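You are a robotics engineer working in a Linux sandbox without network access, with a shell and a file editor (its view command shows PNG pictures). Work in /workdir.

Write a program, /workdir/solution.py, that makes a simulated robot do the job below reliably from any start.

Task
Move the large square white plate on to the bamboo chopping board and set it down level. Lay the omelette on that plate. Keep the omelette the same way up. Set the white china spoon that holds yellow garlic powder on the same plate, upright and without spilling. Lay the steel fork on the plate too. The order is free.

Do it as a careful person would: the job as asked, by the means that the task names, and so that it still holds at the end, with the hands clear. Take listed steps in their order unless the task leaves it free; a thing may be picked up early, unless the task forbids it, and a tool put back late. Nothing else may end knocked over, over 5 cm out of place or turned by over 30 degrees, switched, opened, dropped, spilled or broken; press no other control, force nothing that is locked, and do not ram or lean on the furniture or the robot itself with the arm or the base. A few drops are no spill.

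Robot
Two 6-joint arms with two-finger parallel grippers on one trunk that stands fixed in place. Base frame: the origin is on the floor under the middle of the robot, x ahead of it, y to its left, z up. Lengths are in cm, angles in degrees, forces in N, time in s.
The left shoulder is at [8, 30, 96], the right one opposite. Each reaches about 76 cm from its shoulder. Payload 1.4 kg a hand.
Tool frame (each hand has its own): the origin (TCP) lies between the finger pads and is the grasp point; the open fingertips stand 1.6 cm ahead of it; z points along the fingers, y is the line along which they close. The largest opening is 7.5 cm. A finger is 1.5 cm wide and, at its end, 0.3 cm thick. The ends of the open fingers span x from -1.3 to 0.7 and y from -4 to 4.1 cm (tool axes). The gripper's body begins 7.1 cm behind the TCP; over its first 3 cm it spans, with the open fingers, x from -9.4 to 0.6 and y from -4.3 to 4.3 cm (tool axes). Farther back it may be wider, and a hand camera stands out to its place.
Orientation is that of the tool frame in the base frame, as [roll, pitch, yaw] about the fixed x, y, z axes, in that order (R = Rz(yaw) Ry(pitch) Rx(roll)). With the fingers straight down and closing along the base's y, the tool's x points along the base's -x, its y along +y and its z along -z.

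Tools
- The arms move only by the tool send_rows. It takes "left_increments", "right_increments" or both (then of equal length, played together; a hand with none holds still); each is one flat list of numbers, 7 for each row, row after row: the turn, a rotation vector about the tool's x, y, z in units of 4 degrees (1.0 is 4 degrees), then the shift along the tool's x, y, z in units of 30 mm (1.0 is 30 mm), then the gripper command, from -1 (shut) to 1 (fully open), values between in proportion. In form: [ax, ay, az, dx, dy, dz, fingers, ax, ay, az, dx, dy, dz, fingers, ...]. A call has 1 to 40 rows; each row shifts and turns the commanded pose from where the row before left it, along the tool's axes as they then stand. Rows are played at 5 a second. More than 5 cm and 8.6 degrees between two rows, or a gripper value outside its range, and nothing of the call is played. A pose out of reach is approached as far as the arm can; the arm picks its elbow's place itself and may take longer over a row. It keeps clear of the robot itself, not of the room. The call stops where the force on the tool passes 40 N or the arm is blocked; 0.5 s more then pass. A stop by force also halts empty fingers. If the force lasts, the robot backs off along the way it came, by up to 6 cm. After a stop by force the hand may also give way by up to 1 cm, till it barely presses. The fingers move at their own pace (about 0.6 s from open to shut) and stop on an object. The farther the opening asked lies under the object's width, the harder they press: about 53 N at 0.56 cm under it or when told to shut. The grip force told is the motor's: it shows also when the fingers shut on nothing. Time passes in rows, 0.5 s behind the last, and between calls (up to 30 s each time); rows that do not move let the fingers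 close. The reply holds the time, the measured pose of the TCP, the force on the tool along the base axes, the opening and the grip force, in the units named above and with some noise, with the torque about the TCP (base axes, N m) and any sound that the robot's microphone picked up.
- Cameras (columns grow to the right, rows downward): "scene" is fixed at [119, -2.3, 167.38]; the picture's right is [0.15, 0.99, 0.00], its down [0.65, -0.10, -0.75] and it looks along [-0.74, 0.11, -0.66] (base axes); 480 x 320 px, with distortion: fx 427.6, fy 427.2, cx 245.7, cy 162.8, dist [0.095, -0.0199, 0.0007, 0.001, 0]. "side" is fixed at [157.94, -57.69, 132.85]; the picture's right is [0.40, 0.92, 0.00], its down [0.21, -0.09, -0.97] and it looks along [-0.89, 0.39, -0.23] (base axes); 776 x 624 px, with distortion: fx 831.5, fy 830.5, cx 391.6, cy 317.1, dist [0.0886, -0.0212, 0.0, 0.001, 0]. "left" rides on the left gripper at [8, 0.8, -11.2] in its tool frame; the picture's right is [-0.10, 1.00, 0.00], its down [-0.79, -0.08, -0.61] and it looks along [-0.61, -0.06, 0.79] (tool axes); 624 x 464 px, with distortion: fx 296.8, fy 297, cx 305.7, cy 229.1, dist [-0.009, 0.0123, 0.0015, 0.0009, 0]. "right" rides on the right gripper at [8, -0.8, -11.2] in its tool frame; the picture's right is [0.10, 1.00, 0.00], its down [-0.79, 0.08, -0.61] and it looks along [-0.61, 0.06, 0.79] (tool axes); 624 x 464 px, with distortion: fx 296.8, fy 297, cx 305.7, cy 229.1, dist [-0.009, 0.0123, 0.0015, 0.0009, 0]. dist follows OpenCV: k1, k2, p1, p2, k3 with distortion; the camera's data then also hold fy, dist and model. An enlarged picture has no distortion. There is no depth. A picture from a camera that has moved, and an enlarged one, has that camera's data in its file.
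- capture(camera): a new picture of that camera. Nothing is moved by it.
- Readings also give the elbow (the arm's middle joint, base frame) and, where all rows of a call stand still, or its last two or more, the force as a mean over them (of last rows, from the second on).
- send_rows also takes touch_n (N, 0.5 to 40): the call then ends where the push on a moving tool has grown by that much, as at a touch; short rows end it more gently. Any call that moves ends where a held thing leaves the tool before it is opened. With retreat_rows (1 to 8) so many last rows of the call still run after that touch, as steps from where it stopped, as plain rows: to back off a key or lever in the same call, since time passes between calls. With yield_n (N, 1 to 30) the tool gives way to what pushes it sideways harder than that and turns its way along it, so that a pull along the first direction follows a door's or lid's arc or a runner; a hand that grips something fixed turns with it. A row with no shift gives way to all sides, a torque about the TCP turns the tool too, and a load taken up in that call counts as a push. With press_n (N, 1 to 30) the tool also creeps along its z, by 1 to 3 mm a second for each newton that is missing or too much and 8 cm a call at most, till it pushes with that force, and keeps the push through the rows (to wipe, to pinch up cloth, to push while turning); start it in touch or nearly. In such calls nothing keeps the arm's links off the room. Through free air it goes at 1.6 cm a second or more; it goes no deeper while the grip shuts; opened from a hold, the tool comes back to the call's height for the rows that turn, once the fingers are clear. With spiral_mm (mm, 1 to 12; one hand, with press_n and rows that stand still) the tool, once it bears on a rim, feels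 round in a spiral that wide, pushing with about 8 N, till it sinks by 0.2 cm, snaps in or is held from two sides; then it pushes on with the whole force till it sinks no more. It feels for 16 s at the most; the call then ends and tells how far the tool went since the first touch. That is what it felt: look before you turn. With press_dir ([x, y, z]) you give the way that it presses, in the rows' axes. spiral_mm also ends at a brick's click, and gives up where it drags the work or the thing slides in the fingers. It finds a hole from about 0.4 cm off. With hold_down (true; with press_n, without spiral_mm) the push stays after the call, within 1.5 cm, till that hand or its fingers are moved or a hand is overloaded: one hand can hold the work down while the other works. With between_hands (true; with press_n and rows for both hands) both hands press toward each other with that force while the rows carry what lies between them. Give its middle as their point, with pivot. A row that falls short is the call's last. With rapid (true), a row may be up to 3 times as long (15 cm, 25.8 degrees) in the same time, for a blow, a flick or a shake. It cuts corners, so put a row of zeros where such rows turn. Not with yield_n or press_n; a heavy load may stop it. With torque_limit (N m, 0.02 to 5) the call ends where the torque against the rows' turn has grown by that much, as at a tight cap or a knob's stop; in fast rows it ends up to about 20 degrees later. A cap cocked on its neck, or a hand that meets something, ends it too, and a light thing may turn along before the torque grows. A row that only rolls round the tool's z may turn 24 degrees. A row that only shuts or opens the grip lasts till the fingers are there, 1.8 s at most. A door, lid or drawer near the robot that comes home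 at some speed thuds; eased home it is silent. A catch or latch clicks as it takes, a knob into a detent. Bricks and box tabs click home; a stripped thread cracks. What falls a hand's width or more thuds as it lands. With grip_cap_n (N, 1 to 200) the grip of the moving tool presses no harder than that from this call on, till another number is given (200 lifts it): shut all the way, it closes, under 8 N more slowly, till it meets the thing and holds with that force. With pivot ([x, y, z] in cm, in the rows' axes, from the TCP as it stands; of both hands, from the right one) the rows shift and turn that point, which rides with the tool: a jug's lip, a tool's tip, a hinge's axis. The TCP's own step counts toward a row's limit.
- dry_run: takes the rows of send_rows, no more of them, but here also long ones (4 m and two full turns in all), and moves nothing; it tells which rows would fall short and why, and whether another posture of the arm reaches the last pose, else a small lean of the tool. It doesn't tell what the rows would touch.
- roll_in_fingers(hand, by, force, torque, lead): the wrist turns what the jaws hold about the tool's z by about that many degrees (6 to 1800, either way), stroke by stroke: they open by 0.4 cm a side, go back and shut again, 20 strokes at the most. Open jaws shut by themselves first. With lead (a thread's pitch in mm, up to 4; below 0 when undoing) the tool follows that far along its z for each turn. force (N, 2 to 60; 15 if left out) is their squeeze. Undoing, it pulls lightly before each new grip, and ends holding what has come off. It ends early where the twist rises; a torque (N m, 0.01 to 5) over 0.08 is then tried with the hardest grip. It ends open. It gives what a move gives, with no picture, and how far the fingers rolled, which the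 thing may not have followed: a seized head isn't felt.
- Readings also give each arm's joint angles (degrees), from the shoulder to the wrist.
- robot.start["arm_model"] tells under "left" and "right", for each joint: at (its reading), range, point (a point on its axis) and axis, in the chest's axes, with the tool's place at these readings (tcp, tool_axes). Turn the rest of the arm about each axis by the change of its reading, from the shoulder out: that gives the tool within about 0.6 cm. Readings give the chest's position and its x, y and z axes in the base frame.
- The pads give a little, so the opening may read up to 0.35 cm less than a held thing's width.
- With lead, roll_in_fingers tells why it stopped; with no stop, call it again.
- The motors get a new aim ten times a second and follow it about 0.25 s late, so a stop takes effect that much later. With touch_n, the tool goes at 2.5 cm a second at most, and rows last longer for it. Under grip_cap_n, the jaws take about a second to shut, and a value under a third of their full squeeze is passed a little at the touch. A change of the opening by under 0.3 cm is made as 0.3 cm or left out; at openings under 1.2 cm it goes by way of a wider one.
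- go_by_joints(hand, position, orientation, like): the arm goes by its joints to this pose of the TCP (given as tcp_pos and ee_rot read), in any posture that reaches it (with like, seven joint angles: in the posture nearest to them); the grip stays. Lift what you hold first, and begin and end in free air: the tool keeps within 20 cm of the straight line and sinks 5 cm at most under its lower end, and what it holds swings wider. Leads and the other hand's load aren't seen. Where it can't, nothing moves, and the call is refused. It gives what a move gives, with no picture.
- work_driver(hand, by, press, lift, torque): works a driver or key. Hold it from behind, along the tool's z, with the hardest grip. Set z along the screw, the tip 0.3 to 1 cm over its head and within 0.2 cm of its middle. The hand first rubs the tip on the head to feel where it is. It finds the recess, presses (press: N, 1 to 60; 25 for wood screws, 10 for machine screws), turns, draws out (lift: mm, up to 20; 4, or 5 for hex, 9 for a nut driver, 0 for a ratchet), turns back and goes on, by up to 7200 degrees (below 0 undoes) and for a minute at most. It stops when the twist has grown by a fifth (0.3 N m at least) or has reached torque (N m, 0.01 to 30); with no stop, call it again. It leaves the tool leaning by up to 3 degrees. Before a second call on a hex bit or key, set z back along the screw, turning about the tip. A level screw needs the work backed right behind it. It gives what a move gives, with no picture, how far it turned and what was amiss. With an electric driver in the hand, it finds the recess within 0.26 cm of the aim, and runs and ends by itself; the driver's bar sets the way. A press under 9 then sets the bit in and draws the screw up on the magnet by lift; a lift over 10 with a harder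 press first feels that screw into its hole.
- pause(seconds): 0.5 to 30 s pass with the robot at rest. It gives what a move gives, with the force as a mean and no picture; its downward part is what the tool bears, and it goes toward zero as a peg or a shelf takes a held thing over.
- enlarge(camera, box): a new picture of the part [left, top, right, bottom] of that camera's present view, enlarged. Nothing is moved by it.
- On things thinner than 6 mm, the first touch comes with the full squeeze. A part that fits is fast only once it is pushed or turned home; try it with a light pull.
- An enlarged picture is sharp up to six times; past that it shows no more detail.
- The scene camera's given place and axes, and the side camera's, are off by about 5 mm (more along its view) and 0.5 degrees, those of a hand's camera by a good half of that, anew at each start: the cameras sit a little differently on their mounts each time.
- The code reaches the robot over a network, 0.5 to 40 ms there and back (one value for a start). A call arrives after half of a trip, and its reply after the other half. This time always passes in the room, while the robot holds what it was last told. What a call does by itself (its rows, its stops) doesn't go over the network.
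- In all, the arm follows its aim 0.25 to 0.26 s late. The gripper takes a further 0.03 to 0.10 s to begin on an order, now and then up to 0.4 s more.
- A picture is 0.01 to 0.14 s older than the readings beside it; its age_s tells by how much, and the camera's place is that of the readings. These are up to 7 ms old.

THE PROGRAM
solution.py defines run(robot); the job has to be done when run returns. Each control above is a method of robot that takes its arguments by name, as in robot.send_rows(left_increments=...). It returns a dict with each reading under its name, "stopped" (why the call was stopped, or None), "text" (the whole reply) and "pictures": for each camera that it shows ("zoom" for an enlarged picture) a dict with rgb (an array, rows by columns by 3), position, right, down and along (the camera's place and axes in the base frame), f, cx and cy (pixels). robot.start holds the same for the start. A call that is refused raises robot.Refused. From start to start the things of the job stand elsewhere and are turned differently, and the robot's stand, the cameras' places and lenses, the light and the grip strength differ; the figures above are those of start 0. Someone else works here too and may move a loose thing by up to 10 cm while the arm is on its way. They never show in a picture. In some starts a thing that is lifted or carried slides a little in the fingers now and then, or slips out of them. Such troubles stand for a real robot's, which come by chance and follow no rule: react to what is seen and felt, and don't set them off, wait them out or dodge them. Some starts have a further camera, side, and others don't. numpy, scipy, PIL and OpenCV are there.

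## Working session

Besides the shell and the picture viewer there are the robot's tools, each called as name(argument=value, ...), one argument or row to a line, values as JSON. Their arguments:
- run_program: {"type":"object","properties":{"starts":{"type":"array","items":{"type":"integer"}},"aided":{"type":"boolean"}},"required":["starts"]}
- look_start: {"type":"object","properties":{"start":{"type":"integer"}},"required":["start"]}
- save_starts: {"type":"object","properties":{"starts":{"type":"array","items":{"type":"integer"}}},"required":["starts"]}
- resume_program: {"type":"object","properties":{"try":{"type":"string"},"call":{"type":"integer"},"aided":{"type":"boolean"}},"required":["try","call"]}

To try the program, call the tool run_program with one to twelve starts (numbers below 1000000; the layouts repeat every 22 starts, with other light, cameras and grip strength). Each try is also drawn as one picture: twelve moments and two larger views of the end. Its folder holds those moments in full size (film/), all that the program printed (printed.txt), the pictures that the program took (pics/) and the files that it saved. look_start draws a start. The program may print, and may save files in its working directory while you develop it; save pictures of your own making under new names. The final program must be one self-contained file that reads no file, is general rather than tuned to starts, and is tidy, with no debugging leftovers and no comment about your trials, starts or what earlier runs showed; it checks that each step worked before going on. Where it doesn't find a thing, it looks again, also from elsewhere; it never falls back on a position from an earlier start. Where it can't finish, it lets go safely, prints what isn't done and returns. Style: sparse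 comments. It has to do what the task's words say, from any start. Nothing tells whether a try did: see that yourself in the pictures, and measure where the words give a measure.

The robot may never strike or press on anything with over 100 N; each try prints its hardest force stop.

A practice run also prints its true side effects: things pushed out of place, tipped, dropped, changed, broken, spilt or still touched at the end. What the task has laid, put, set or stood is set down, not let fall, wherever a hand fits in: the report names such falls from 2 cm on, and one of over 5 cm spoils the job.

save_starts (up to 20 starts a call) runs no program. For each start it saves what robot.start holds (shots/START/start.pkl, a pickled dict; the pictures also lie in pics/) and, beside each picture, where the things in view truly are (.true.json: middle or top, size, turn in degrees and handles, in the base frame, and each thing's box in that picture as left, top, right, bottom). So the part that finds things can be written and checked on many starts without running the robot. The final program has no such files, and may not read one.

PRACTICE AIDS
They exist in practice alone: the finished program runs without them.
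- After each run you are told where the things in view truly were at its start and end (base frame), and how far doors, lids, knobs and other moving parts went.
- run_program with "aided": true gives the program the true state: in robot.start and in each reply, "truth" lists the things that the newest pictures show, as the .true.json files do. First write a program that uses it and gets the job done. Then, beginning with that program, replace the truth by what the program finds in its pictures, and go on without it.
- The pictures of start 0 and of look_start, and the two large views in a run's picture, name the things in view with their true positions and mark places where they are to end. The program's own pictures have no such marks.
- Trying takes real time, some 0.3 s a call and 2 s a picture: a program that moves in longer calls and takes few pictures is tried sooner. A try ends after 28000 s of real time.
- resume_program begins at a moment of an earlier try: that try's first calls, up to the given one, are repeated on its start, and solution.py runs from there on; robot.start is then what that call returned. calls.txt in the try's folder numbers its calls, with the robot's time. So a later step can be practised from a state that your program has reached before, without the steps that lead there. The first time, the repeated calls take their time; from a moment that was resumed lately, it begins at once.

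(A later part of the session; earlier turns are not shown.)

```bash
cd /workdir; cat src/f_job.py; cat dev/build.py dev/tp.py dev/trace.py
```

```text
# ---------------------------------------------------------------- the job

STEPS = {"plate": "the plate is not on the board", "fork": "the fork is not on the plate",
         "omelette": "the omelette is not on the plate", "spoon": "the garlic spoon is not on the plate"}
TRIES = 14


class Lost(Trouble):
    """A thing is not where it was taken to be."""


class Job:
    def __init__(self, robot):
        self.robot = robot
        self.arms = {hand: Arm(robot, hand) for hand in MOUNT}
        self.left = self.arms["left"]
        self.scene = View(robot.start["pictures"]["scene"])
        self.room = Room()
        self.at_work = self.hold = None
        self.searches = 0

    # ------------------------------------------------------------ getting about

    def travel(self, arm, goal, pace=4.0):
        """By the joints, in an arc that clears everything."""
        start, end = arm.q, arm.motors(goal)
        points = hand_points(arm.gap)
        for lift in range(0, 41, 5):
            def way(t):
                return start + t * (end - start) - [0, lift * np.sin(np.pi * t), 0, 0, 0, 0]

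            poses = [arm.pose_at(way(t)) for t in np.linspace(0, 1, 21)]
            swept = np.array([pose.carry(points) for pose in poses])
            over = np.minimum(self.room.headroom(swept, 1.5), swept[..., 2].min(1) - COUNTER - 3)
            steps = np.array([apart(a, b) for a, b in zip(poses, poses[1:])]).max(0) * 20
            path = [way(t) for t in eased(int(1.4 * max(steps[0], steps[1] / 1.8) / pace) + 2)]
            if over.min() >= min(over[0], over[-1], 2.5) - 0.3 and arm.can_follow(path):
                return arm.follow(path)
        raise Trouble(f"the {arm.hand} arm has no free way")

    def park(self, arm):
        side = np.sign(MOUNT[arm.hand][1])
        goal = Pose(np.array([21.0, 35 * side, 105]), tool_axes(18 * side, 20))
        if arm.pose.p[2] < COUNTER:
            arm.glide(Pose(np.r_[arm.pose.p[:2] - [3, 0], COUNTER + 10], arm.pose.R), 2.5)
        if apart(arm.pose, goal)[0] > 2:
            self.travel(arm, goal)

    # ------------------------------------------------------------ looking

    def zoom(self, low, high):
        """An enlarged scene picture of that part of the counter."""
        corners = self.scene.project(box_points(*zip(low, high), (COUNTER, COUNTER + 5)))
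        size = np.array(self.scene.free.shape[::-1])
        box = np.r_[corners.min(0).clip(0, size - 40), corners.max(0).clip(40, size)]
        view = View(self.robot.enlarge(camera="scene", box=[int(v) for v in box])["pictures"]["zoom"])
        view.pose = self.scene.pose
        for arm in self.arms.values():
            view.hide(arm.bodies())
        return view

    def around(self, name, reach):
        return self.room[name].p[:2] - reach, self.room[name].p[:2] + reach

    def zoom_on(self, name, spare=4.0):
        return self.zoom(*self.around(name, SHAPES[name].size + spare))

    def overview(self, x, y):
        """What the left hand sees of that spot from high up."""
        arm = self.left
        heading = np.degrees(np.arctan2(*((x, y) - MOUNT["left"][:2])[::-1]))
        back, lean = combinations(range(2, 36, 2), range(0, 41, 5))
        poses = Pose([x, y, COUNTER + 15] - back[:, None] * rot("z", heading)[:, 0], tool_axes(heading, lean))
        seen = (poses @ arm.mount).inverse().carry(np.array([[x, y, COUNTER + 2]]))[:, 0]
        merit = enough(arm.room(poses), 4, 10) - 5 * np.abs(seen[:, 1] / seen[:, 2] + 0.33) - 0.02 * lean
        if arm.gap < FULL_OPENING:
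            arm.grip(FULL_OPENING)
        self.travel(arm, poses.pick(merit.argmax()))
        return arm.look()

    def locate(self, name, views, area, least=0.02):
        """Finds the thing anew, and tells how far it has moved and turned."""
        shape, before = SHAPES[name], self.room.get(name)
        pose, evidence = find(shape, views, self.room.ground(name), *area, before)
        if evidence < least:
            raise Lost(f"the {name} is not to be seen")
        before = before or pose
        self.room[name] = flat_pose(*pose.p, before.yaw + wrap(pose.yaw - before.yaw, shape.period))
        return apart(before, self.room[name])

    def confirm(self, name, views, within, turned):
        distance, angle = self.locate(name, views, self.around(name, 12))
        if distance > within or angle > turned:
            raise Lost(f"the {name} has been moved")

    def board_view(self, spare):
        view = self.zoom_on("board", spare)
        view.hide([self.room.body("plate")])
        return view

    def board_is_there(self):
        return refine(BOARD, [self.board_view(2)], level(COUNTER), self.room["board"], 0)[1] > -0.01

    def survey(self):
        """Finds board and plate, and sets the scene camera right by the board."""
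        for arm in self.arms.values():
            self.park(arm)
        self.room.clear()
        whole = self.zoom(*AREA)
        for name in ("board", "plate"):
            self.locate(name, [whole], AREA)
        view, board = self.board_view(0), self.room["board"]

        def poses(x):
            return Pose(view.given.p + x[:3], turn(x[3:6]) @ view.given.R), flat_pose(x[6], x[7], COUNTER, x[8])

        fit = Fit([0] * 6 + [*board.p[:2], board.yaw], [0.5] * 3 + [0.4] * 3 + [0.6, 0.6, 2])
        if fit.add_outline(view, poses):
            self.scene.pose, self.room["board"] = poses(fit.x)
        self.locate("plate", [self.zoom_on("plate")], self.around("plate", 2))
        self.room["scale"] = flat_pose(*self.room["plate"].p[:2], COUNTER, 0)

    def calibrate(self, arm):
        arm.errors, views = Fit(ERROR_MEAN, ERROR_SPREAD), []
        arm.grip(FULL_OPENING)
        for goal in itertools.islice(board_views(self.room, arm), 14):
            try:
                self.travel(arm, goal)
            except Trouble:
                continue
            view = arm.look()
            view.hide([self.room.body("plate")], 8 if views else 25)
            if arm.learn_board(view, self.room["board"]):
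                views.append(view)
            if len(views) == 6:
                break
        if len(views) < 4 or not self.board_is_there():
            raise Lost(f"the {arm.hand} hand's camera does not find the board")
        arm.learn_fingertips(views)
        arm.calibrated = True

    def seek(self, names):
        """Searches the whole counter; for what is still missing, also with the hand from changing places."""
        (x0, y0), (x1, y1) = AREA
        wide, close = [self.zoom((x0, y - 21), (x1, y + 21)) for y in np.linspace(y0 + 19, y1 - 19, 3)], []
        for _ in range(2):
            for view in wide + close if "plate" not in names else ():
                view.hide([self.room.body("scale")])
            for name in set(names) - set(self.room):
                with contextlib.suppress(Lost):
                    self.locate(name, wide + close, AREA)
                    area, view = self.around(name, 5), self.zoom_on(name)
                    del self.room[name]
                    self.locate(name, [view] + close, area)
            if close or set(names) <= set(self.room):
                return
            self.searches += 1
            x, y = self.room["board"].p[:2] + [(3, 6), (-8, 0), (-2, -5)][self.searches % 3]
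            close = [self.overview(x, y + aside) for aside in ((-25, -5) if "plate" in names else (0, 18, 36))]
            self.park(self.left)

    def refresh(self, names):
        for name in set(names) & set(self.room):
            try:
                self.locate(name, [self.zoom_on(name)], self.around(name, 5), 0.1)
            except Lost:
                del self.room[name]
        if not set(names) <= set(self.room):
            self.seek(names)

    def look_round(self):
        """Finds everything afresh, with the arms out of the way."""
        for arm in self.arms.values():
            self.park(arm)
        self.refresh(["plate"])
        if "plate" not in self.room:
            raise Lost("the plate is not to be found")
        if not self.board_is_there():
            self.locate("board", [self.board_view(11)], self.around("board", 12))
        self.refresh(GRIPS)

    # ------------------------------------------------------------ taking hold and letting go

    def is_holding(self):
        arm, name = self.at_work
        if name == "plate":
            return 0.12 < arm.opening < 1.2 and arm.gap == 0
        grip = GRIPS[name]
        if grip.shut:
            return arm.gap == grip.shut and arm.squeeze > 0.4
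        return arm.gap == 0 and 0.3 * grip.width < arm.opening < grip.width + 1.3

    def check_hold(self):
        if not self.is_holding():
            raise Lost(f"the {self.at_work[1]} is not in the fingers")

    def let_go(self):
        """Sets down what is still held, frees the fingers and lifts the hand clear."""
        arm, name = self.at_work
        hold, self.hold = self.hold, None
        if hold and self.is_holding():
            thing = arm.pose @ hold.inverse()
            sink = self.room.without(name).headroom(thing.carry(SHAPES[name].feet))
            arm.glide(backed(arm.pose, 0, -sink), 0.4, free=False)
        self.release()

    def release(self):
        arm, name = self.at_work
        self.hold = None
        if arm.load is not NO_LOAD:
            goal = arm.pose
            arm.load, arm.bias = NO_LOAD, np.zeros(6)
            arm.trace([goal], free=False)
        if name == "plate":
            arm.grip(RIM_OPENING, rest=3)
            arm.glide(backed(arm.pose, 4.5), 0.8, free=False)
            arm.glide(backed(arm.pose, 0, 6))
        else:
            arm.grip(max(arm.gap, arm.opening + RELEASE, GRIPS[name].width + RELEASE), rest=4)
            start = arm.pose
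            arm.glide(backed(start, 0, 2.6), 0.7, free=False)
            arm.glide(hover(start))
        self.at_work = None

    # ------------------------------------------------------------ the plate

    def plate_plan(self):
        for arm in self.arms.values():
            for plan in plate_plans(self.room, arm)[:6]:
                take, put = self.room["plate"] @ plan.hold, plan.place @ plan.hold
                stops = [backed(take, 4.5, 6), backed(take, 4.5), take, put, backed(put, 4.5), backed(put, 4.5, 6)]
                ends = [arm.q] + [arm.motors(pose) for pose in stops]
                if arm.can_follow(np.vstack([np.linspace(a, b, 6) for a, b in zip(ends, ends[1:])])):
                    return plan
        raise Trouble("the plate is out of reach")

    def take_plate(self, arm, hold):
        arm.grip(RIM_OPENING)
        self.travel(arm, backed(self.room["plate"] @ hold, 4.5, 6))
        self.confirm("plate", [self.zoom_on("plate")], 1.0, 5)
        take = self.room["plate"] @ hold
        arm.glide(backed(take, 4.5))
        arm.settle(backed(take, 4.5))
        self.at_work = arm, "plate"
        arm.glide(take, 0.8)
        arm.settle(take, tries=1)
        self.confirm("plate", [self.zoom_on("plate")], 0.7, 5)
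        arm.grip(0, 200, rest=4)
        self.check_hold()
        self.hold = self.room["plate"].inverse() @ arm.pose

    def carry_plate(self, arm, place):
        start, end = arm.pose @ self.hold.inverse(), place.shifted(PLATE_LIFT * UP)
        arm.trace([between(start, end, t) @ self.hold for t in eased(int(apart(start, end)[0]) + 3)])
        arm.settle(end @ self.hold, 0.4)
        self.check_hold()
        self.room["plate"] = end

    def move_plate(self):
        plan = self.plate_plan()
        arm, place = plan.arm, plan.place
        if not arm.calibrated:
            return self.calibrate(arm)
        self.take_plate(arm, plan.hold)
        origin, lifted = self.room["plate"], backed(arm.pose, 0, PLATE_LIFT)
        arm.load = PLATE_WEIGHT, self.hold.inverse().p
        arm.glide(lifted, 0.4)
        arm.settle(lifted)
        self.carry_plate(arm, place)
        if not self.board_is_there():
            place = origin
            self.carry_plate(arm, place)
        arm.glide(place @ self.hold, 0.4, free=False)
        self.room["plate"] = place
        self.release()

    # ------------------------------------------------------------ the things

    def close_in(self, name):
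        """Brings the hand over the thing, until a fresh look agrees with the plan."""
        arm = self.left
        if arm.gap < FULL_OPENING:
            arm.grip(FULL_OPENING)
        for _ in range(5):
            plan = laying_plan(self.room, arm, name)
            if plan is None:
                raise Trouble(f"there is no safe way to take the {name}")
            self.travel(arm, hover(self.room[name] @ plan.hold))
            views = [arm.look(), self.zoom(*self.around(name, 20))]
            moves = [self.locate(name, views, self.around(name, 12))]
            for other in set(GRIPS) & set(self.room) - {name}:
                if apart(self.room[other], self.room[name])[0] < 18 and not self.room.is_laid(other):
                    with contextlib.suppress(Lost):
                        moves.append((self.locate(other, views, self.around(other, 11), 0.2)[0] / 2, 0))
            if (np.array(moves) < (1.2, 10)).all():
                return plan
        raise Lost(f"the {name} does not stay in place")

    def look_at_hold(self, views):
        """Notes how the thing now sits in the fingers."""
        arm, name = self.at_work
        self.check_hold()
        thing = arm.pose @ self.hold.inverse()
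        seen, evidence = find(SHAPES[name], views, level(thing.p[2]), thing.p[:2] - 3, thing.p[:2] + 3, thing)
        swing = wrap(seen.yaw - thing.yaw, SHAPES[name].period)
        if evidence > 0.12 and abs(swing) < 50 and not GRIPS[name].droop:
            self.hold = Pose(seen.p, rot("z", swing) @ thing.R).inverse() @ arm.pose

    def pick_up(self, name):
        arm, grip = self.left, GRIPS[name]
        plan = self.close_in(name)
        arm.grip(grip.opening)
        arm.glide(backed(self.room[name] @ plan.hold, 0, 2.8))
        self.at_work = arm, name
        self.confirm(name, [arm.look(), self.zoom_on(name)], 1.5, 10)
        arm.lower(self.room[name] @ plan.hold)
        arm.grip(grip.shut, grip.force, rest=7)
        self.check_hold()
        self.hold = self.room[name].inverse() @ arm.pose
        self.look_at_hold([arm.look(), self.zoom_on(name)])
        del self.room[name]
        return plan.place

    def carry(self, place):
        """Takes what is held to over that place, no higher than need be."""
        arm, name = self.at_work
        shape, thing = SHAPES[name], arm.pose @ self.hold.inverse()
        feet = shape.feet - GRIPS[name].droop * (0.3 + 0.7 * np.abs(shape.feet[:, :1]) / shape.size) * UP
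        way = self.room.way_across(np.vstack([feet, self.hold.carry(hand_points(arm.opening))]),
                                   flat_pose(*thing.p, thing.yaw), place, 1.2, 1.2)
        arm.glide(way.pick(0) @ self.hold, 0.7)
        if (arm.pose @ self.hold.inverse()).p[2] < way.p[0, 2] - 0.4:
            arm.settle(way.pick(0) @ self.hold, tries=1)
        self.check_hold()
        arm.trace([way.pick(k) @ self.hold for k in range(1, len(way.p))])

    def follow_plate(self, views):
        """Notes where the plate and its load are now, and tells whether it has been moved."""
        before, load = self.room["plate"], [name for name in GRIPS if self.room.is_laid(name)]
        pose, evidence = find(PLATE, views, self.room.ground("plate"), *self.around("plate", 11), before)
        if evidence < 0.1 or apart(before, pose)[0] < 1.5:
            return False
        self.room["plate"] = flat_pose(*pose.p, before.yaw + wrap(pose.yaw - before.yaw, PLATE.period))
        for name in load:
            self.room[name] = self.room["plate"] @ before.inverse() @ self.room[name]
        return True

    def lay(self, name):
        arm, place = self.left, self.pick_up(name)

        def best(otherwise):
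            merit, place = best_place(self.room, arm, name, self.hold)
            return place if np.isfinite(merit) else otherwise

        for _ in range(2):
            place = best(place)
            self.carry(place)
            views = [arm.look(), self.zoom_on("plate", 8)]
            if not self.follow_plate(views):
                break
        else:
            raise Lost("the plate does not stay in place")
        self.look_at_hold(views)
        height = (arm.pose @ self.hold.inverse()).p[2] - place.p[2]
        arm.glide(backed(place @ self.hold, 0, height), 0.7)
        arm.lower(place @ self.hold)
        self.room[name] = place
        self.release()

    # ------------------------------------------------------------ all in turn

    def undone(self):
        return [name for name in STEPS if not self.room.is_laid(name)]

    def next_thing(self):
        """The first that is easy to take, or else the easiest."""
        merits = {}
        for name in self.undone():
            plan = name in self.room and laying_plan(self.room, self.left, name)
            if plan:
                merits[name] = plan.merit if plan.merit < -2 else 0
        if not merits:
            raise Lost(f"the {self.undone()[0]} is not to be found, or cannot be taken")
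        return max(merits, key=merits.get)

    def step(self):
        """Looks, does the next thing that is needed, and tells whether nothing was."""
        if self.at_work:
            self.let_go()
        if not self.left.calibrated:
            self.survey()
            self.calibrate(self.left)
        self.look_round()
        if "plate" in self.undone():
            self.move_plate()
        elif self.undone():
            self.lay(self.next_thing())
        else:
            return True
        return False


def run(robot):
    job, trouble = Job(robot), "out of tries"
    for _ in range(TRIES):
        try:
            if job.step():
                return
        except Trouble as error:
            trouble = error
    with contextlib.suppress(Trouble):
        if job.at_work:
            job.let_go()
        for arm in job.arms.values():
            job.park(arm)
    print("Not done:", "; ".join(STEPS[name] for name in job.undone()), f"({trouble})")
import glob,sys
src=''.join(open(f).read() for f in sorted(glob.glob('/workdir/src/[a-z]_*.py')))
for f in sys.argv[1:]: src+='\n\n'+open(f).read()
open('/workdir/solution.py','w').write(src)
import pickle,time
np.set_printoptions(precision=2,suppress=True,linewidth=200)
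def truth_poses(things):
    t={x['name']:x for x in things}; o={}
    if 'bamboo chopping board' in t: b=t['bamboo chopping board']; o['board']=flat_pose(*b['centre'][:2],b['foot_top_z'][0],b['yaw'])
    if 'square dinner plate' in t: b=t['square dinner plate']; o['plate']=flat_pose(*b['centre'][:2],b['foot_top_z'][0],b['yaw'])
    if 'fork' in t: b=t['fork']; o['fork']=flat_pose(*b['centre'][:2],b['foot_top_z'][0],b['yaw'])
    if 'china garlic spoon' in t: b=t['china garlic spoon']; o['spoon']=flat_pose(*b['centre'][:2],b['foot_top_z'][0],b['yaw'])@flat_pose(1.8,0,0,0)
    if 'omelette' in t:
        b=t['omelette']; c=np.array(b['corners']); d=c[0]-c[2]; o['omelette']=flat_pose(*b['centre'][:2],b['top_z']-2.3,np.degrees(np.arctan2(d[1],d[0])))
    return o
def dump_view(v):
    return dict(f=v.f,centre=v.centre,p=v.pose.p,R=v.pose.R,rgb=v.rgb.round().astype(np.uint8),free=v.free>0.99,cast=v.cast)
def load_view(d):
    v=View.__new__(View); v.f=d['f']; v.centre=d['centre']; v.pose=v.given=Pose(d['p'],d['R']); v.rgb=d['rgb'].astype(np.float32); v.free=d['free'].astype(np.float32)
    v.grey=v.rgb.mean(2); v.yellow=yellowness(v.rgb); v.cast=d['cast']; return v
class Logged:
    def __init__(self,robot):
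        self.r=robot; self.start=robot.start; self.Refused=robot.Refused; self.log=[]; self.n=0; self.truth={}; self.note(robot.start)
    def note(self,r):
        for t in r.get('truth') or []:
            o=self.truth.get(t['name']); self.truth[t['name']]=t
            if o and t['name'] in('square dinner plate','fork','china garlic spoon','omelette','bamboo chopping board','kitchen scale') and (o['centre'],o.get('tilt'),o.get('yaw'))!=(t['centre'],t.get('tilt'),t.get('yaw')):
                print('      TRUE #%d'%self.n,t['name'],t['centre'],'yaw',t.get('yaw'),'tilt',t.get('tilt'))
    def __getattr__(self,name):
        f=getattr(self.r,name)
        def call(**k):
            r=f(**k); self.n+=1; self.note(r)
            self.log.append((name,k,{a:b for a,b in r.items() if a not in('pictures','truth')}))
            t=r.get('text','')
            if name=='send_rows' and (r.get('stopped') or 'short' in t or 'reach' in t): print('   #%d'%self.n,r.get('stopped'),'|',' '.join(l for l in t.split('\n') if not l.startswith(('left_','right_','chest','time')))[:400])
            return r
        return call
    def save(self): pickle.dump(self.log,open('calls.pkl','wb'))
import functools
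def fmt(v):
    if isinstance(v,Pose):
        return f"({v.p[0]:.2f} {v.p[1]:.2f} {v.p[2]:.2f} y{v.yaw:.0f})" if v.p.ndim==1 else 'poses'
    if isinstance(v,Shape): return v.name
    if isinstance(v,Arm): return v.hand
    if isinstance(v,Plan): return f"plan m={v.merit:.2f} lean={np.degrees(np.arcsin(-v.hold.R[2,0])):.0f} bank={np.degrees(np.arcsin(v.hold.R[2,1])):.0f} hold={fmt(v.hold)} place={fmt(v.place)}"
    if isinstance(v,float): return f"{v:.2f}"
    if isinstance(v,tuple): return ' '.join(fmt(a) for a in v)
    if isinstance(v,(str,int,type(None))): return str(v)
    return '.'
DEV={'views':[],'finds':[]}
def traced(owner,name,extra=None):
    f=owner[name] if isinstance(owner,dict) else getattr(owner,name)
    def g(*a,**k):
        try: r=f(*a,**k)
        except Exception as e:
            print(f"#{DEV['robot'].n} {name} {fmt(a)} !! {type(e).__name__} {e}"); raise
        print(f"#{DEV['robot'].n} {name} {fmt(a) if not extra else extra(r,*a,**k)}"+('' if extra or r is None else ' -> '+fmt(r)))
        return r
    if isinstance(owner,dict): owner[name]=g
    else: setattr(owner,name,g)
def miss(arm,goal):
    return f"miss {arm.pose.p-goal.p} {turn_of(arm.pose.R@goal.R.T).round(1)} z={arm.pose.p[2]:.2f} bias {arm.bias} F={arm.reply[arm.hand+'_wrist_force']} o={arm.opening}"
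def found(r,shape,views,ground,low,high,expected=None):
    T=DEV['robot'].truth; s=''
    ids=[]
    for v in views:
        if not hasattr(v,'id'): v.id=len(DEV['views']); DEV['views'].append(dump_view(v))
        ids.append(v.id)
    t=None
    if T:
        P=truth_poses(list(T.values())); job=DEV['job']
        if 'board' in job.room and 'G' not in DEV and shape.name!='board' and len(job.room)>2:
            G=job.room['board']@P['board'].inverse()
            DEV['G']=G if abs(wrap(G.yaw))<90 else job.room['board']@flat_pose(0,0,0,180)@P['board'].inverse()
        if shape.name in P:
            t=DEV.get('G',flat_pose(0,0,0,0))@P[shape.name]; s=f" off {r[0].p-t.p} {wrap(r[0].yaw-t.yaw,shape.period):.0f}"
    DEV['finds'].append(dict(name=shape.name,ids=ids,low=low,high=high,pose=tuple(r[0]),score=r[1],truth=t and tuple(t),expected=expected and tuple(expected),held=bool(DEV['job'].hold),room={k:tuple(v) for k,v in DEV['job'].room.items()},n=DEV['robot'].n))
    return f"{shape.name} {len(views)}v {fmt(r[0])} score {r[1]:.2f}{s}"
traced(globals(),'find',found)
for n in ('laying_plan',): traced(globals(),n)
for n in ('move_plate','plate_plan','lay','seek','survey','let_go','look_round','next_thing','close_in','board_is_there','follow_plate'): traced(Job,n)
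traced(Arm,'lower',lambda r,a,g:miss(a,g))
traced(Job,'look_at_hold',lambda r,j,v:fmt(j.hold))
traced(Job,'calibrate',lambda r,job,a:f"{a.hand} {a.errors.x} {[round(float(np.median(np.abs(f(a.errors.x)))),2) for f in a.errors.terms]} t={a.reply['time']}")
traced(Job,'travel',lambda r,job,a,g,*x:miss(a,g))
traced(Arm,'glide',lambda r,a,g,*x,**k:miss(a,g))
traced(Arm,'settle',lambda r,a,g,*x,**k:miss(a,g))
traced(Arm,'grip',lambda r,a,*x,**k:f"{x} o={a.opening} f={a.reply[a.hand+'_grasp_force']} z={a.pose.p[2]:.2f}")
_init=Job.__init__
def init(self,robot): DEV['job']=self; _init(self,robot)
Job.__init__=init
_run=globals().get('run') or (lambda robot: Job(robot).work())
def run(robot):
    DEV['robot']=robot=Logged(robot); t=time.time()
    try:
        with open('trace.txt','w',buffering=1) as f, contextlib.redirect_stdout(f): _run(robot)
    finally:
        L=open('trace.txt').read().split('\n')
        print('\n'.join(l[:110] for l in L if ('!!' in l and 'close_in' not in l) or l.startswith(('Not done','   #')))[-400:])
        robot.save(); pickle.dump({k:DEV[k] for k in ('views','finds')},open('views.pkl','wb')); print('real',round(time.time()-t))
```

```bash
cd /workdir; python3 dev/build.py dev/tp.py dev/trace.py; python3 -c "import solution"; python3 -m pyflakes solution.py 2>&1 | head
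```

```text
python3.13: No module named pyflakes
```

run_program(
  starts=[1,5,10,15],
  aided=true,
)

```text
start 1: the program ran to its end; ended at 304 s after 162 calls; force stops 0; side effects: none; picture: runs/014_start1/film.png
truly, at the start (base frame, cm): square dinner plate middle [55.0, -22.0, 93.1], turned -90.0 degrees; chopping board top [55.7, 0.5, 91.7], turned 0.0 degrees; omelette middle [51.5, 23.0, 91.0]; china garlic spoon middle [58.8, 29.0, 91.4], turned 113.0 degrees; fork middle [41.5, 28.7, 91.1], turned -78.0 degrees; kitchen scale middle [53.0, -22.0, 90.9], turned -90.0 degrees; top right island drawer middle [62.7, -28.0, 77.9], slid to 0.0 (shut 0.0, open 47.5); bamboo chopping board middle [54.0, 3.0, 90.9], turned 0.0 degrees; island cupboard door middle [42.9, 29.9, 51.0], turned to 0.0 degrees (shut 0.0, open 108.0); second right island drawer middle [62.7, -28.0, 63.5], slid to 0.0 (shut 0.0, open 47.5)
truly, at the end (base frame, cm): square dinner plate middle [54.1, 1.6, 93.0], turned -74.0 degrees; chopping board top [55.7, 0.5, 91.7], turned 0.0 degrees; omelette middle [50.7, -1.7, 93.6]; china garlic spoon middle [57.1, 4.6, 93.9], turned 140.0 degrees; fork middle [54.1, 2.0, 94.1], turned -30.0 degrees; kitchen scale tare button middle [44.4, -27.5, 91.9], slid to -0.0 (shut 0.0, open 0.2); kitchen scale middle [53.0, -22.0, 90.9], turned -90.0 degrees
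truly, parts that move: top right island drawer slides from 0 (shut) to 475 (open) mm: 0 at the start, 0 to 0 on the way, 0 at the end; island cupboard door turns from 0 (shut) to 108 (open) degrees: 0 at the start, 0 to 0 on the way, 0 at the end; second right island drawer slides from 0 (shut) to 475 (open) mm: 0 at the start, 0 to 0 on the way, 0 at the end; kitchen scale tare button slides from 0 (shut) to 2 (open) mm: -0 at the start, -0 to -0 on the way, -0 at the end

real 623

start 5: the program ran to its end; ended at 287 s after 160 calls; force stops 0; side effects: none; picture: runs/014_start5/film.png
truly, at the start (base frame, cm): square dinner plate middle [50.0, -12.0, 93.1], turned -90.0 degrees; chopping board top [50.7, 10.5, 91.7], turned 0.0 degrees; omelette middle [46.5, 33.0, 91.0]; china garlic spoon middle [48.3, 41.4, 91.4], turned 47.0 degrees; fork middle [35.0, 41.0, 91.1], turned -90.0 degrees; bamboo chopping board middle [49.0, 13.0, 90.9], turned 0.0 degrees; kitchen scale tare button middle [39.4, -17.5, 91.9], slid to -0.0 (shut 0.0, open 0.2); kitchen scale middle [48.0, -12.0, 90.9], turned -90.0 degrees
truly, at the end (base frame, cm): square dinner plate middle [49.2, 11.5, 93.0], turned -91.0 degrees; chopping board top [50.7, 10.5, 91.7], turned 0.0 degrees; omelette middle [46.5, 7.9, 93.6]; china garlic spoon middle [49.5, 16.4, 93.9], turned -23.0 degrees; fork middle [49.6, 11.8, 94.1], turned 157.0 degrees; kitchen scale tare button middle [39.4, -17.5, 91.9], slid to -0.0 (shut 0.0, open 0.2); bamboo chopping board middle [49.0, 13.0, 90.9], turned 0.0 degrees; kitchen scale middle [48.0, -12.0, 90.9], turned -90.0 degrees
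truly, parts that move: kitchen scale tare button slides from 0 (shut) to 2 (open) mm: -0 at the start, -0 to -0 on the way, -0 at the end; top right island drawer slides from 0 (shut) to 475 (open) mm: 0 at the start, 0 to 0 on the way, 0 at the end; second right island drawer slides from 0 (shut) to 475 (open) mm: 0 at the start, 0 to 0 on the way, 0 at the end; island cupboard door turns from 0 (shut) to 108 (open) degrees: 0 at the start, 0 to 0 on the way, 0 at the end

real 597

start 10: the program ran to its end; ended at 278 s after 160 calls; force stops 0; side effects: none; picture: runs/014_start10/film.png
truly, at the start (base frame, cm): square dinner plate middle [50.0, -12.0, 93.1], turned -90.0 degrees; chopping board top [50.7, 10.5, 91.7], turned 0.0 degrees; omelette middle [46.5, 33.0, 91.0]; china garlic spoon middle [55.0, 39.7, 91.4], turned 38.0 degrees; fork middle [37.5, 43.9, 91.1], turned 83.0 degrees; bamboo chopping board middle [49.0, 13.0, 90.9], turned 0.0 degrees; kitchen scale tare button middle [39.4, -17.5, 91.9], slid to -0.0 (shut 0.0, open 0.2); kitchen scale middle [48.0, -12.0, 90.9], turned -90.0 degrees
truly, at the end (base frame, cm): square dinner plate middle [49.2, 11.9, 93.0], turned -89.0 degrees; chopping board top [50.7, 10.5, 91.7], turned 0.0 degrees; omelette middle [48.2, 7.2, 93.6]; china garlic spoon middle [50.0, 16.5, 93.9], turned -31.0 degrees; fork middle [49.4, 12.1, 94.1], turned -24.0 degrees; kitchen scale tare button middle [39.4, -17.5, 91.9], slid to -0.0 (shut 0.0, open 0.2); bamboo chopping board middle [49.0, 13.0, 90.9], turned 0.0 degrees; kitchen scale middle [48.0, -12.0, 90.9], turned -90.0 degrees
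truly, parts that move: kitchen scale tare button slides from 0 (shut) to 2 (open) mm: -0 at the start, -0 to -0 on the way, -0 at the end; top right island drawer slides from 0 (shut) to 475 (open) mm: 0 at the start, 0 to 0 on the way, 0 at the end; second right island drawer slides from 0 (shut) to 475 (open) mm: 0 at the start, 0 to 0 on the way, 0 at the end; island cupboard door turns from 0 (shut) to 108 (open) degrees: 0 at the start, 0 to 0 on the way, 0 at the end

real 570

start 15: the program ran to its end; ended at 286 s after 159 calls; force stops 0; side effects: none; picture: runs/014_start15/film.png
truly, at the start (base frame, cm): square dinner plate middle [50.0, -12.0, 93.1], turned -90.0 degrees; chopping board top [50.7, 10.5, 91.7], turned 0.0 degrees; omelette middle [46.5, 33.0, 91.0]; china garlic spoon middle [56.9, 41.3, 91.4], turned 45.0 degrees; fork middle [41.1, 46.8, 91.1], turned 69.0 degrees; bamboo chopping board middle [49.0, 13.0, 90.9], turned 0.0 degrees; kitchen scale tare button middle [39.4, -17.5, 91.9], slid to -0.0 (shut 0.0, open 0.2); kitchen scale middle [48.0, -12.0, 90.9], turned -90.0 degrees
truly, at the end (base frame, cm): square dinner plate middle [49.3, 11.8, 93.0], turned -89.0 degrees; chopping board top [50.7, 10.5, 91.7], turned 0.0 degrees; omelette middle [46.8, 8.1, 93.6]; china garlic spoon middle [49.2, 16.8, 93.9], turned -23.0 degrees; fork middle [49.2, 12.3, 94.1], turned -23.0 degrees; kitchen scale tare button middle [39.4, -17.5, 91.9], slid to -0.0 (shut 0.0, open 0.2); bamboo chopping board middle [49.0, 13.0, 90.9], turned 0.0 degrees; kitchen scale middle [48.0, -12.0, 90.9], turned -90.0 degrees
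truly, parts that move: kitchen scale tare button slides from 0 (shut) to 2 (open) mm: -0 at the start, -0 to -0 on the way, -0 at the end; top right island drawer slides from 0 (shut) to 475 (open) mm: 0 at the start, 0 to 0 on the way, 0 at the end; second right island drawer slides from 0 (shut) to 475 (open) mm: 0 at the start, 0 to 0 on the way, 0 at the end

real 583
```

View /workdir/runs/014_start1/film.png

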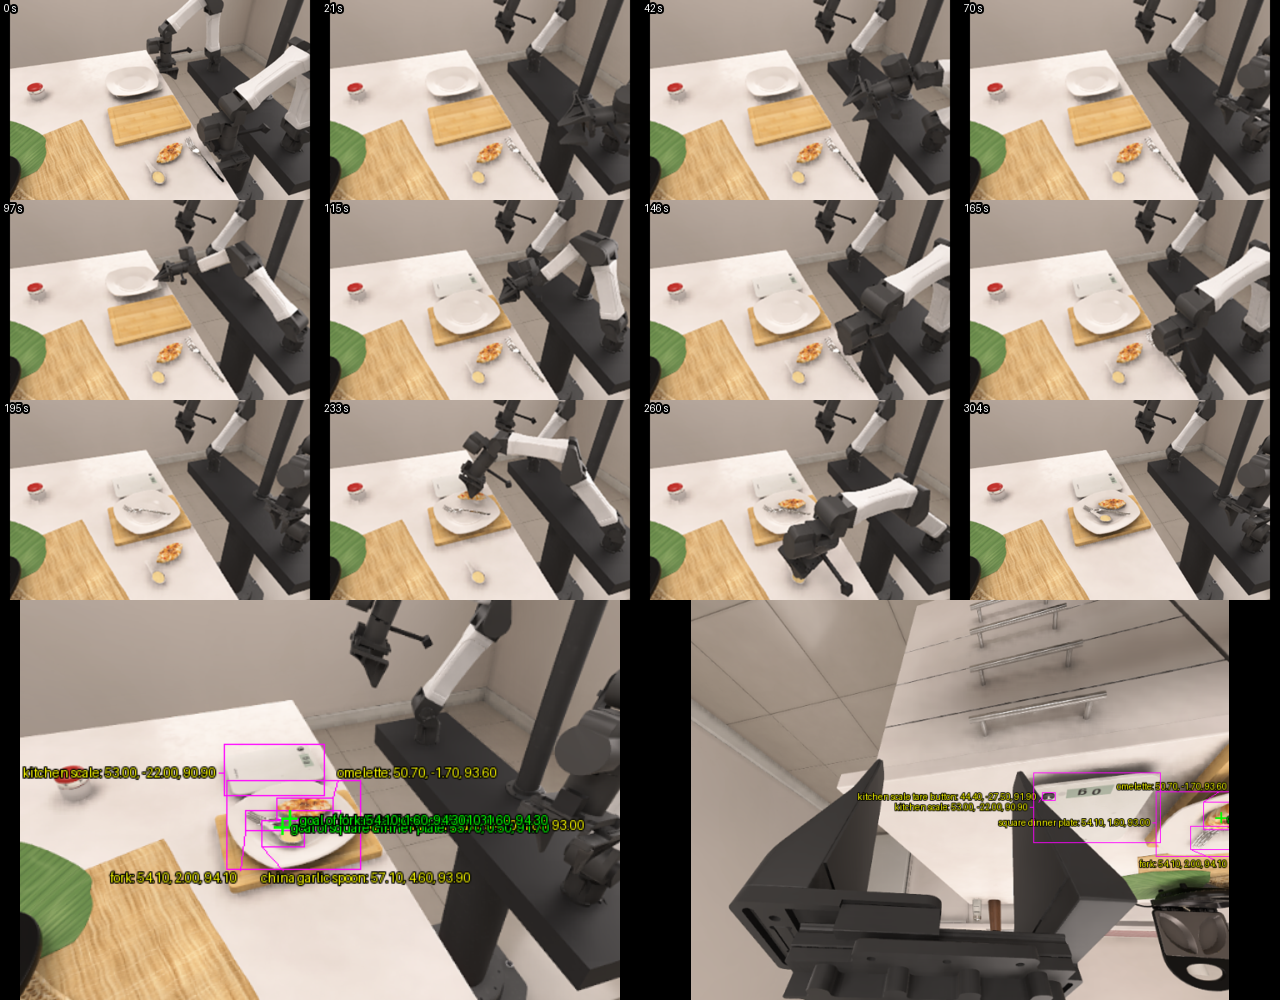

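```bash
cd /workdir; cut -c1-190 runs/014_start1/trace.txt | grep -v "glide\|settle" | head -150
```

```text
#3 travel miss [-0.03 -0.09  0.18] [ 0.3 -0.2 -0. ] z=105.18 bias [ 0.36  0.16 -0.06 -0.    0.33  0.22] F=[1.3, -0.7, 2.2] o=7.5
#6 travel miss [-0.03 -0.01  0.16] [-0.3 -0.3 -0.1] z=105.16 bias [ 0.02  0.09 -0.04 -0.02 -0.18 -0.05] F=[0.9, 1.4, 2.3] o=7.5
#7 find board 1v (53.40 2.80 90.00 y0) score 0.33 off [-0.6 -0.2  0. ] 0
#7 find plate 1v (54.50 -22.00 91.80 y1) score 0.42 off [-0.5  0.   0. ] 1
#9 find plate 1v (54.60 -21.50 91.80 y-1) score 0.50 off [-0.4  0.5  0. ] -1
#9 survey .
#10 grip (7.5,) o=7.5 f=0.0 z=105.16
#12 travel miss [-0.13  0.06 -0.15] [0.1 0.4 0. ] z=107.85 bias [ 0.22  0.17 -0.24 -0.16  0.27  0.25] F=[-2.6, 1.8, -3.0] o=7.5
#15 travel miss [0.03 0.01 0.24] [ 0.1 -0.  -0.1] z=104.24 bias [ 0.1  -0.04  0.21 -0.45  0.26  0.13] F=[1.6, -0.8, 1.2] o=7.5
#18 travel miss [ 0.08  0.07 -0.2 ] [-0.2  0.4 -0.1] z=103.80 bias [-0.02  0.03  0.06 -0.51 -0.23  0.31] F=[-0.2, 4.6, -0.6] o=7.5
#21 travel miss [ 0.24 -0.01 -0.09] [ 0.7 -0.9 -0.2] z=100.91 bias [ 0.09 -0.21  0.11 -0.12  0.24 -0.21] F=[-1.4, -0.4, 0.6] o=7.5
#24 travel miss [-0.04  0.02  0.17] [-0.7 -0.   0.2] z=104.17 bias [ 0.1  -0.02  0.27 -0.25  0.06  0.24] F=[2.0, 0.1, 1.8] o=7.5
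#27 travel miss [-0.03  0.21 -0.25] [ 0.4  0.1 -0. ] z=103.75 bias [ 0.06  0.09 -0.06 -0.26 -0.01 -0.02] F=[-2.6, 3.3, -1.8] o=7.5
#29 board_is_there . -> .
#29 calibrate left [-0.53  0.5   0.98  0.68 -2.32 -1.55  0.24 -0.12 -0.26  0.09 -1.77 -0.19  0.01  0.51 -0.07 -0.31 -0.21] [1.08, 0.29, 0.35, 0.37, 0.84, 0.24, 0.2] t=50.4
#31 travel miss [0.18 0.   0.03] [ 0.2 -0.5  0.2] z=105.03 bias [ 0.17  0.19 -0.13  0.14  0.14  0.3 ] F=[0.0, -0.2, -1.4] o=7.5
#32 find plate 1v (54.60 -21.40 91.80 y1) score 0.50 off [-0.07  0.41  0.  ] 1
#33 board_is_there . -> .
#36 find fork 3v (41.08 28.64 90.03 y-78) score 0.24 off [ 0.13 -0.19  0.03] -1
#37 find fork 1v (41.16 28.68 90.03 y-78) score 0.25 off [ 0.21 -0.15  0.03] -0
#37 find spoon 3v (57.68 30.80 90.00 y111) score 0.39 off [ 0.14 -0.06  0.  ] -2
#38 find spoon 1v (57.60 30.88 90.00 y112) score 0.42 off [0.06 0.02 0.  ] -1
#38 find omelette 3v (51.00 23.08 90.00 y26) score 0.48 off [ 0.03 -0.09  0.  ] 3
#39 find omelette 1v (50.98 23.18 90.00 y26) score 0.51 off [0.01 0.01 0.  ] 3
#39 seek . .
#39 look_round .
#40 plate_plan . -> plan m=-0.49 lean=1 bank=78 hold=(-10.63 3.18 2.11 y78) place=(53.61 1.98 91.75 y16)
#41 grip (1.7,) o=1.73 f=0.1 z=105.14
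#43 travel miss [0.3  0.11 0.15] [ 0.3  0.2 -0. ] z=101.02 bias [-0.01  0.24  0.21 -0.44 -0.16  0.17] F=[-1.4, 6.4, 0.7] o=1.73
#44 find plate 1v (54.60 -21.50 91.80 y1) score 0.53 off [-0.07  0.31  0.  ] 1
#47 find plate 1v (54.60 -21.50 91.80 y-1) score 0.50 off [-0.07  0.31  0.  ] -1
#48 grip (0, 200) o=0.41 f=51.4 z=93.65
      TRUE #49 square dinner plate [55.0, -22.0, 93.5] yaw -90.0 tilt 1
      TRUE #50 square dinner plate [55.0, -22.0, 94.1] yaw -90.0 tilt 1
      TRUE #51 square dinner plate [55.1, -22.0, 94.8] yaw -90.0 tilt 1
      TRUE #52 square dinner plate [54.2, 1.5, 95.2] yaw -73.0 tilt 0
      TRUE #53 square dinner plate [54.2, 1.6, 95.2] yaw -73.0 tilt 0
#54 board_is_there . -> .
      TRUE #55 square dinner plate [54.1, 1.6, 93.5] yaw -73.0 tilt 1
      TRUE #56 square dinner plate [54.1, 1.6, 93.0] yaw -74.0 tilt 0
#57 grip (1.7,) o=1.73 f=0.0 z=93.75
#59 move_plate .
#61 travel miss [-0.1   0.02  0.04] [ 0.4 -0.1 -0.1] z=105.04 bias [ 0.01 -0.13 -0.33  0.42  0.27 -0.08] F=[-0.1, -0.9, -3.2] o=1.73
#62 find plate 1v (53.61 1.78 91.80 y18) score 0.61 off [-0.06  0.    0.1 ] 2
#63 board_is_there . -> .
#64 find fork 1v (41.16 28.68 90.03 y-78) score 0.31 off [ 0.21 -0.15  0.03] -0
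#65 find spoon 1v (57.60 30.88 90.00 y112) score 0.49 off [0.06 0.02 0.  ] -1
#66 find omelette 1v (50.98 23.06 90.00 y26) score 0.58 off [ 0.01 -0.11  0.  ] 3
#66 look_round .
#66 laying_plan . left fork -> plan m=-0.23 lean=35 bank=0 hold=(-0.94 0.00 1.85 y180) place=(53.86 2.21 93.65 y-31)
#66 laying_plan . left omelette -> plan m=-0.34 lean=35 bank=0 hold=(-0.44 -0.00 1.88 y-180) place=(50.45 -1.58 93.31 y-31)
#66 laying_plan . left spoon -> plan m=-0.32 lean=40 bank=0 hold=(0.48 0.08 1.84 y10) place=(55.47 5.91 92.99 y149)
#66 next_thing . -> fork
#67 grip (7.5,) o=7.47 f=0.1 z=105.09
#67 laying_plan . left fork -> plan m=-0.23 lean=35 bank=0 hold=(-0.94 0.00 1.85 y180) place=(53.86 2.21 93.65 y-31)
#69 travel miss [0.07 0.1  0.22] [-0.1 -0.4  0.1] z=97.56 bias [-0.03  0.   -0.13  0.34  0.16 -0.18] F=[-4.3, -2.9, -3.2] o=7.47
#71 find fork 2v (41.08 28.68 90.03 y-78) score 0.31 off [ 0.13 -0.15  0.03] -0
#71 find spoon 2v (57.68 30.96 90.00 y115) score 0.34 off [0.14 0.1  0.  ] 2
#71 find omelette 2v (51.22 23.18 90.00 y26) score 0.38 off [0.25 0.01 0.  ] 3
#71 close_in . fork -> plan m=-0.23 lean=35 bank=0 hold=(-0.94 0.00 1.85 y180) place=(53.86 2.21 93.65 y-31)
#72 grip (3.0,) o=2.99 f=0.1 z=97.61
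#75 find fork 2v (41.16 29.00 90.03 y-78) score 0.30 off [0.21 0.17 0.03] 0
#77 lower miss [0.   0.01 0.04] [-0.   0.1  0.2] z=91.93 bias [-0.16  0.04  0.04  0.06 -0.11 -0.35] F=[0.0, -0.2, 1.3] o=2.99
#78 grip (0, 30) o=0.64 f=42.0 z=91.92
#80 find fork 2v (41.32 28.68 90.06 y-78) score 0.26 off [ 0.37 -0.15  0.06] 0
#80 look_at_hold (-1.26 -0.07 1.86 y-180)
      TRUE #81 fork [41.4, 28.7, 93.9] yaw -78.0 tilt 1
      TRUE #82 fork [41.5, 28.8, 94.2] yaw -78.0 tilt 1
      TRUE #83 fork [53.7, 2.2, 96.6] yaw -31.0 tilt 0
#85 find plate 2v (53.71 2.08 91.80 y18) score 0.36 off [0.04 0.3  0.1 ] 2
#85 follow_plate . . -> False
#85 find fork 2v (53.48 2.39 95.45 y-31) score 0.25 off [0.22 0.   0.05] -0
#85 look_at_hold (-1.02 -0.02 1.83 y-179)
      TRUE #86 fork [54.0, 2.1, 96.7] yaw -30.0 tilt 0
      TRUE #87 fork [54.1, 2.1, 95.4] yaw -30.0 tilt 0
      TRUE #88 fork [54.2, 2.0, 95.3] yaw -30.0 tilt 0
      TRUE #89 fork [54.1, 2.0, 94.6] yaw -30.0 tilt 0
#89 lower miss [ 0.02  0.07 -0.19] [0.1 0.1 0. ] z=95.28 bias [-0.04  0.56 -1.23  0.52 -0.03  0.06] F=[1.0, -1.1, 2.5] o=0.64
      TRUE #90 fork [54.1, 2.0, 94.1] yaw -30.0 tilt 3
#90 grip (1.7000000000000002,) o=1.75 f=0.1 z=95.24
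#92 lay . fork
#94 travel miss [ 0.01 -0.12  0.18] [ 0.3 -0.2 -0.5] z=105.18 bias [ 0.43 -0.02 -0.31  0.48  0.11  0.11] F=[2.3, -0.1, 1.7] o=1.75
#95 find plate 1v (53.61 1.78 91.80 y16) score 0.59 off [-0.06  0.    0.1 ] -0
#96 board_is_there . -> .
#97 find fork 1v (53.94 2.45 93.24 y-31) score 0.32 off [0.28 0.27 0.84] -1
#98 find spoon 1v (57.60 30.80 90.00 y112) score 0.49 off [ 0.06 -0.06  0.  ] -1
#99 find omelette 1v (50.98 23.18 90.00 y26) score 0.58 off [0.01 0.01 0.  ] 3
#99 look_round .
#99 laying_plan . left omelette -> plan m=-0.34 lean=35 bank=0 hold=(-0.44 -0.00 1.88 y-180) place=(50.45 -1.58 93.31 y-31)
#99 laying_plan . left spoon -> plan m=-0.51 lean=35 bank=0 hold=(0.44 0.08 1.88 y10) place=(55.47 5.91 92.99 y149)
#99 next_thing . -> omelette
#100 grip (7.5,) o=7.5 f=0.0 z=105.14
#100 laying_plan . left omelette -> plan m=-0.34 lean=35 bank=0 hold=(-0.44 -0.00 1.88 y-180) place=(50.45 -1.58 93.31 y-31)
#102 travel miss [-0.1   0.43  0.15] [-0.2  0.3  0. ] z=97.49 bias [-0.01  0.23 -0.31  0.2  -0.33 -0.3 ] F=[-7.7, 3.1, -3.1] o=7.5
#104 find omelette 2v (51.22 23.18 90.00 y23) score 0.57 off [0.25 0.01 0.  ] 0
#104 find spoon 2v (57.60 30.80 90.00 y113) score 0.35 off [ 0.06 -0.06  0.  ] -0
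#104 close_in . omelette -> plan m=-0.34 lean=35 bank=0 hold=(-0.44 -0.00 1.88 y-180) place=(50.45 -1.58 93.31 y-31)
#105 grip (7.5,) o=7.5 f=0.1 z=97.52
#108 find omelette 2v (51.10 23.18 90.00 y23) score 0.56 off [0.13 0.01 0.  ] 0
#110 lower miss [-0.   -0.13  0.08] [-0.2  0.  -0.1] z=91.96 bias [ 0.01  0.21 -0.18  0.32  0.14  0.08] F=[-0.7, -1.1, 0.9] o=7.5
#111 grip (3.9, 6) o=3.77 f=1.2 z=91.69
#113 find omelette 2v (50.74 23.18 90.00 y25) score 0.39 off [-0.23  0.01 -0.1 ] 11
#113 look_at_hold (-0.49 -0.10 1.69 y180)
      TRUE #114 omelette [51.3, 23.1, 92.5] yaw None tilt None
      TRUE #115 omelette [51.4, 23.0, 93.3] yaw None tilt None
      TRUE #116 omelette [50.5, -1.6, 97.8] yaw None tilt None
#118 find plate 2v (53.71 1.98 91.80 y16) score 0.48 off [0.04 0.2  0.1 ] 0
#118 follow_plate . . -> False
#118 find omelette 2v (50.20 -0.14 97.56 y-14) score 0.20 off [0.13 1.29 0.56] -5
#118 look_at_hold (-0.49 -0.10 1.69 y180)
      TRUE #119 omelette [50.7, -1.7, 97.9] yaw None tilt None
      TRUE #120 omelette [50.8, -1.9, 93.8] yaw None tilt None
      TRUE #121 omelette [50.7, -1.8, 93.8] yaw None tilt None
#121 lower miss [ 0.12  0.15 -0.12] [0.3 0.3 0.2] z=95.08 bias [-0.09 -0.47 -0.75  0.41 -0.1   0.06] F=[4.7, -3.6, 0.1] o=3.75
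      TRUE #122 omelette [50.7, -1.7, 93.6] yaw None tilt None
#122 grip (6.6000000000000005,) o=6.55 f=0.0 z=95.12
#124 lay . omelette
#126 travel miss [-0.01 -0.05  0.2 ] [ 0.2 -0.5  0.1] z=105.20 bias [-0.06 -0.25 -0.06  0.48 -0.13 -0.07] F=[1.5, -1.6, 1.4] o=6.55
#127 find plate 1v (53.61 1.78 91.80 y16) score 0.60 off [-0.06  0.    0.1 ] 0
#128 board_is_there . -> .
#129 find fork 1v (53.86 2.37 93.24 y-32) score 0.33 off [0.2  0.19 0.84] -2
#130 find spoon 1v (57.60 30.80 90.00 y112) score 0.48 off [ 0.06 -0.06  0.  ] -1
#131 find omelette 1v (50.33 -0.98 93.02 y-18) score 0.54 off [0.06 0.55 0.12] 1
#131 look_round .
#131 laying_plan . left spoon -> plan m=-0.51 lean=35 bank=0 hold=(0.44 0.08 1.88 y10) place=(55.47 5.91 92.99 y149)
#131 next_thing . -> spoon
#132 grip (7.5,) o=7.45 f=0.0 z=105.15
#132 laying_plan . left spoon -> plan m=-0.51 lean=35 bank=0 hold=(0.44 0.08 1.88 y10) place=(55.47 5.91 92.99 y149)
#134 travel miss [-0.13  0.13  0.37] [0.4 0.  0.4] z=97.71 bias [ 0.03 -0.03  0.3   0.06  0.25  0.16] F=[-8.0, -1.2, -2.7] o=7.45
#136 find spoon 2v (57.76 30.80 90.00 y115) score 0.43 off [ 0.22 -0.06  0.  ] 2
#136 close_in . spoon -> plan m=-0.51 lean=35 bank=0 hold=(0.44 0.08 1.88 y10) place=(55.47 5.91 92.99 y149)
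#137 grip (6.0,) o=6.16 f=0.0 z=97.59
#140 find spoon 2v (57.76 30.80 90.00 y116) score 0.42 off [ 0.22 -0.06  0.  ] 3
#142 lower miss [-0.02  0.13 -0.03] [ 0.1 -0.2  0.4] z=91.85 bias [-0.   -1.1   0.84 -0.45 -0.16 -0.22] F=[6.4, 2.5, 1.6] o=6.16
      TRUE #143 china garlic spoon [58.8, 28.9, 91.5] yaw 114.0 tilt 0
#143 grip (0, 15) o=3.93 f=9.7 z=92.03
#145 find spoon 2v (57.92 30.64 90.00 y115) score 0.34 off [ 0.41 -0.1   0.  ] 1
#145 look_at_hold (0.78 0.17 2.03 y11)
      TRUE #146 china garlic spoon [58.7, 28.9, 92.5] yaw 114.0 tilt 0
      TRUE #147 china garlic spoon [56.9, 4.8, 97.7] yaw 138.0 tilt 1
#149 find plate 2v (53.71 1.98 91.80 y16) score 0.28 off [0.04 0.2  0.1 ] -0
#149 follow_plate . . -> False
#149 find spoon 2v (55.44 6.17 95.97 y138) score 0.30 off [ 0.33 -0.02 -0.13] -0
#149 look_at_hold (0.72 0.24 2.03 y12)
      TRUE #150 china garlic spoon [57.0, 4.6, 97.9] yaw 140.0 tilt 1
      TRUE #151 china garlic spoon [56.9, 4.6, 94.8] yaw 140.0 tilt 1
      TRUE #152 china garlic spoon [57.1, 4.6, 94.2] yaw 140.0 tilt 0
#152 lower miss [ 0.13  0.11 -0.21] [-0.   0.2  0.3] z=94.66 bias [-0.03  0.16 -0.52  0.26 -0.23 -0.24] F=[3.7, -1.6, 0.7] o=3.93
      TRUE #153 china garlic spoon [57.1, 4.6, 93.9] yaw 140.0 tilt 0
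#153 grip (5.0,) o=5.04 f=0.0 z=94.64
```

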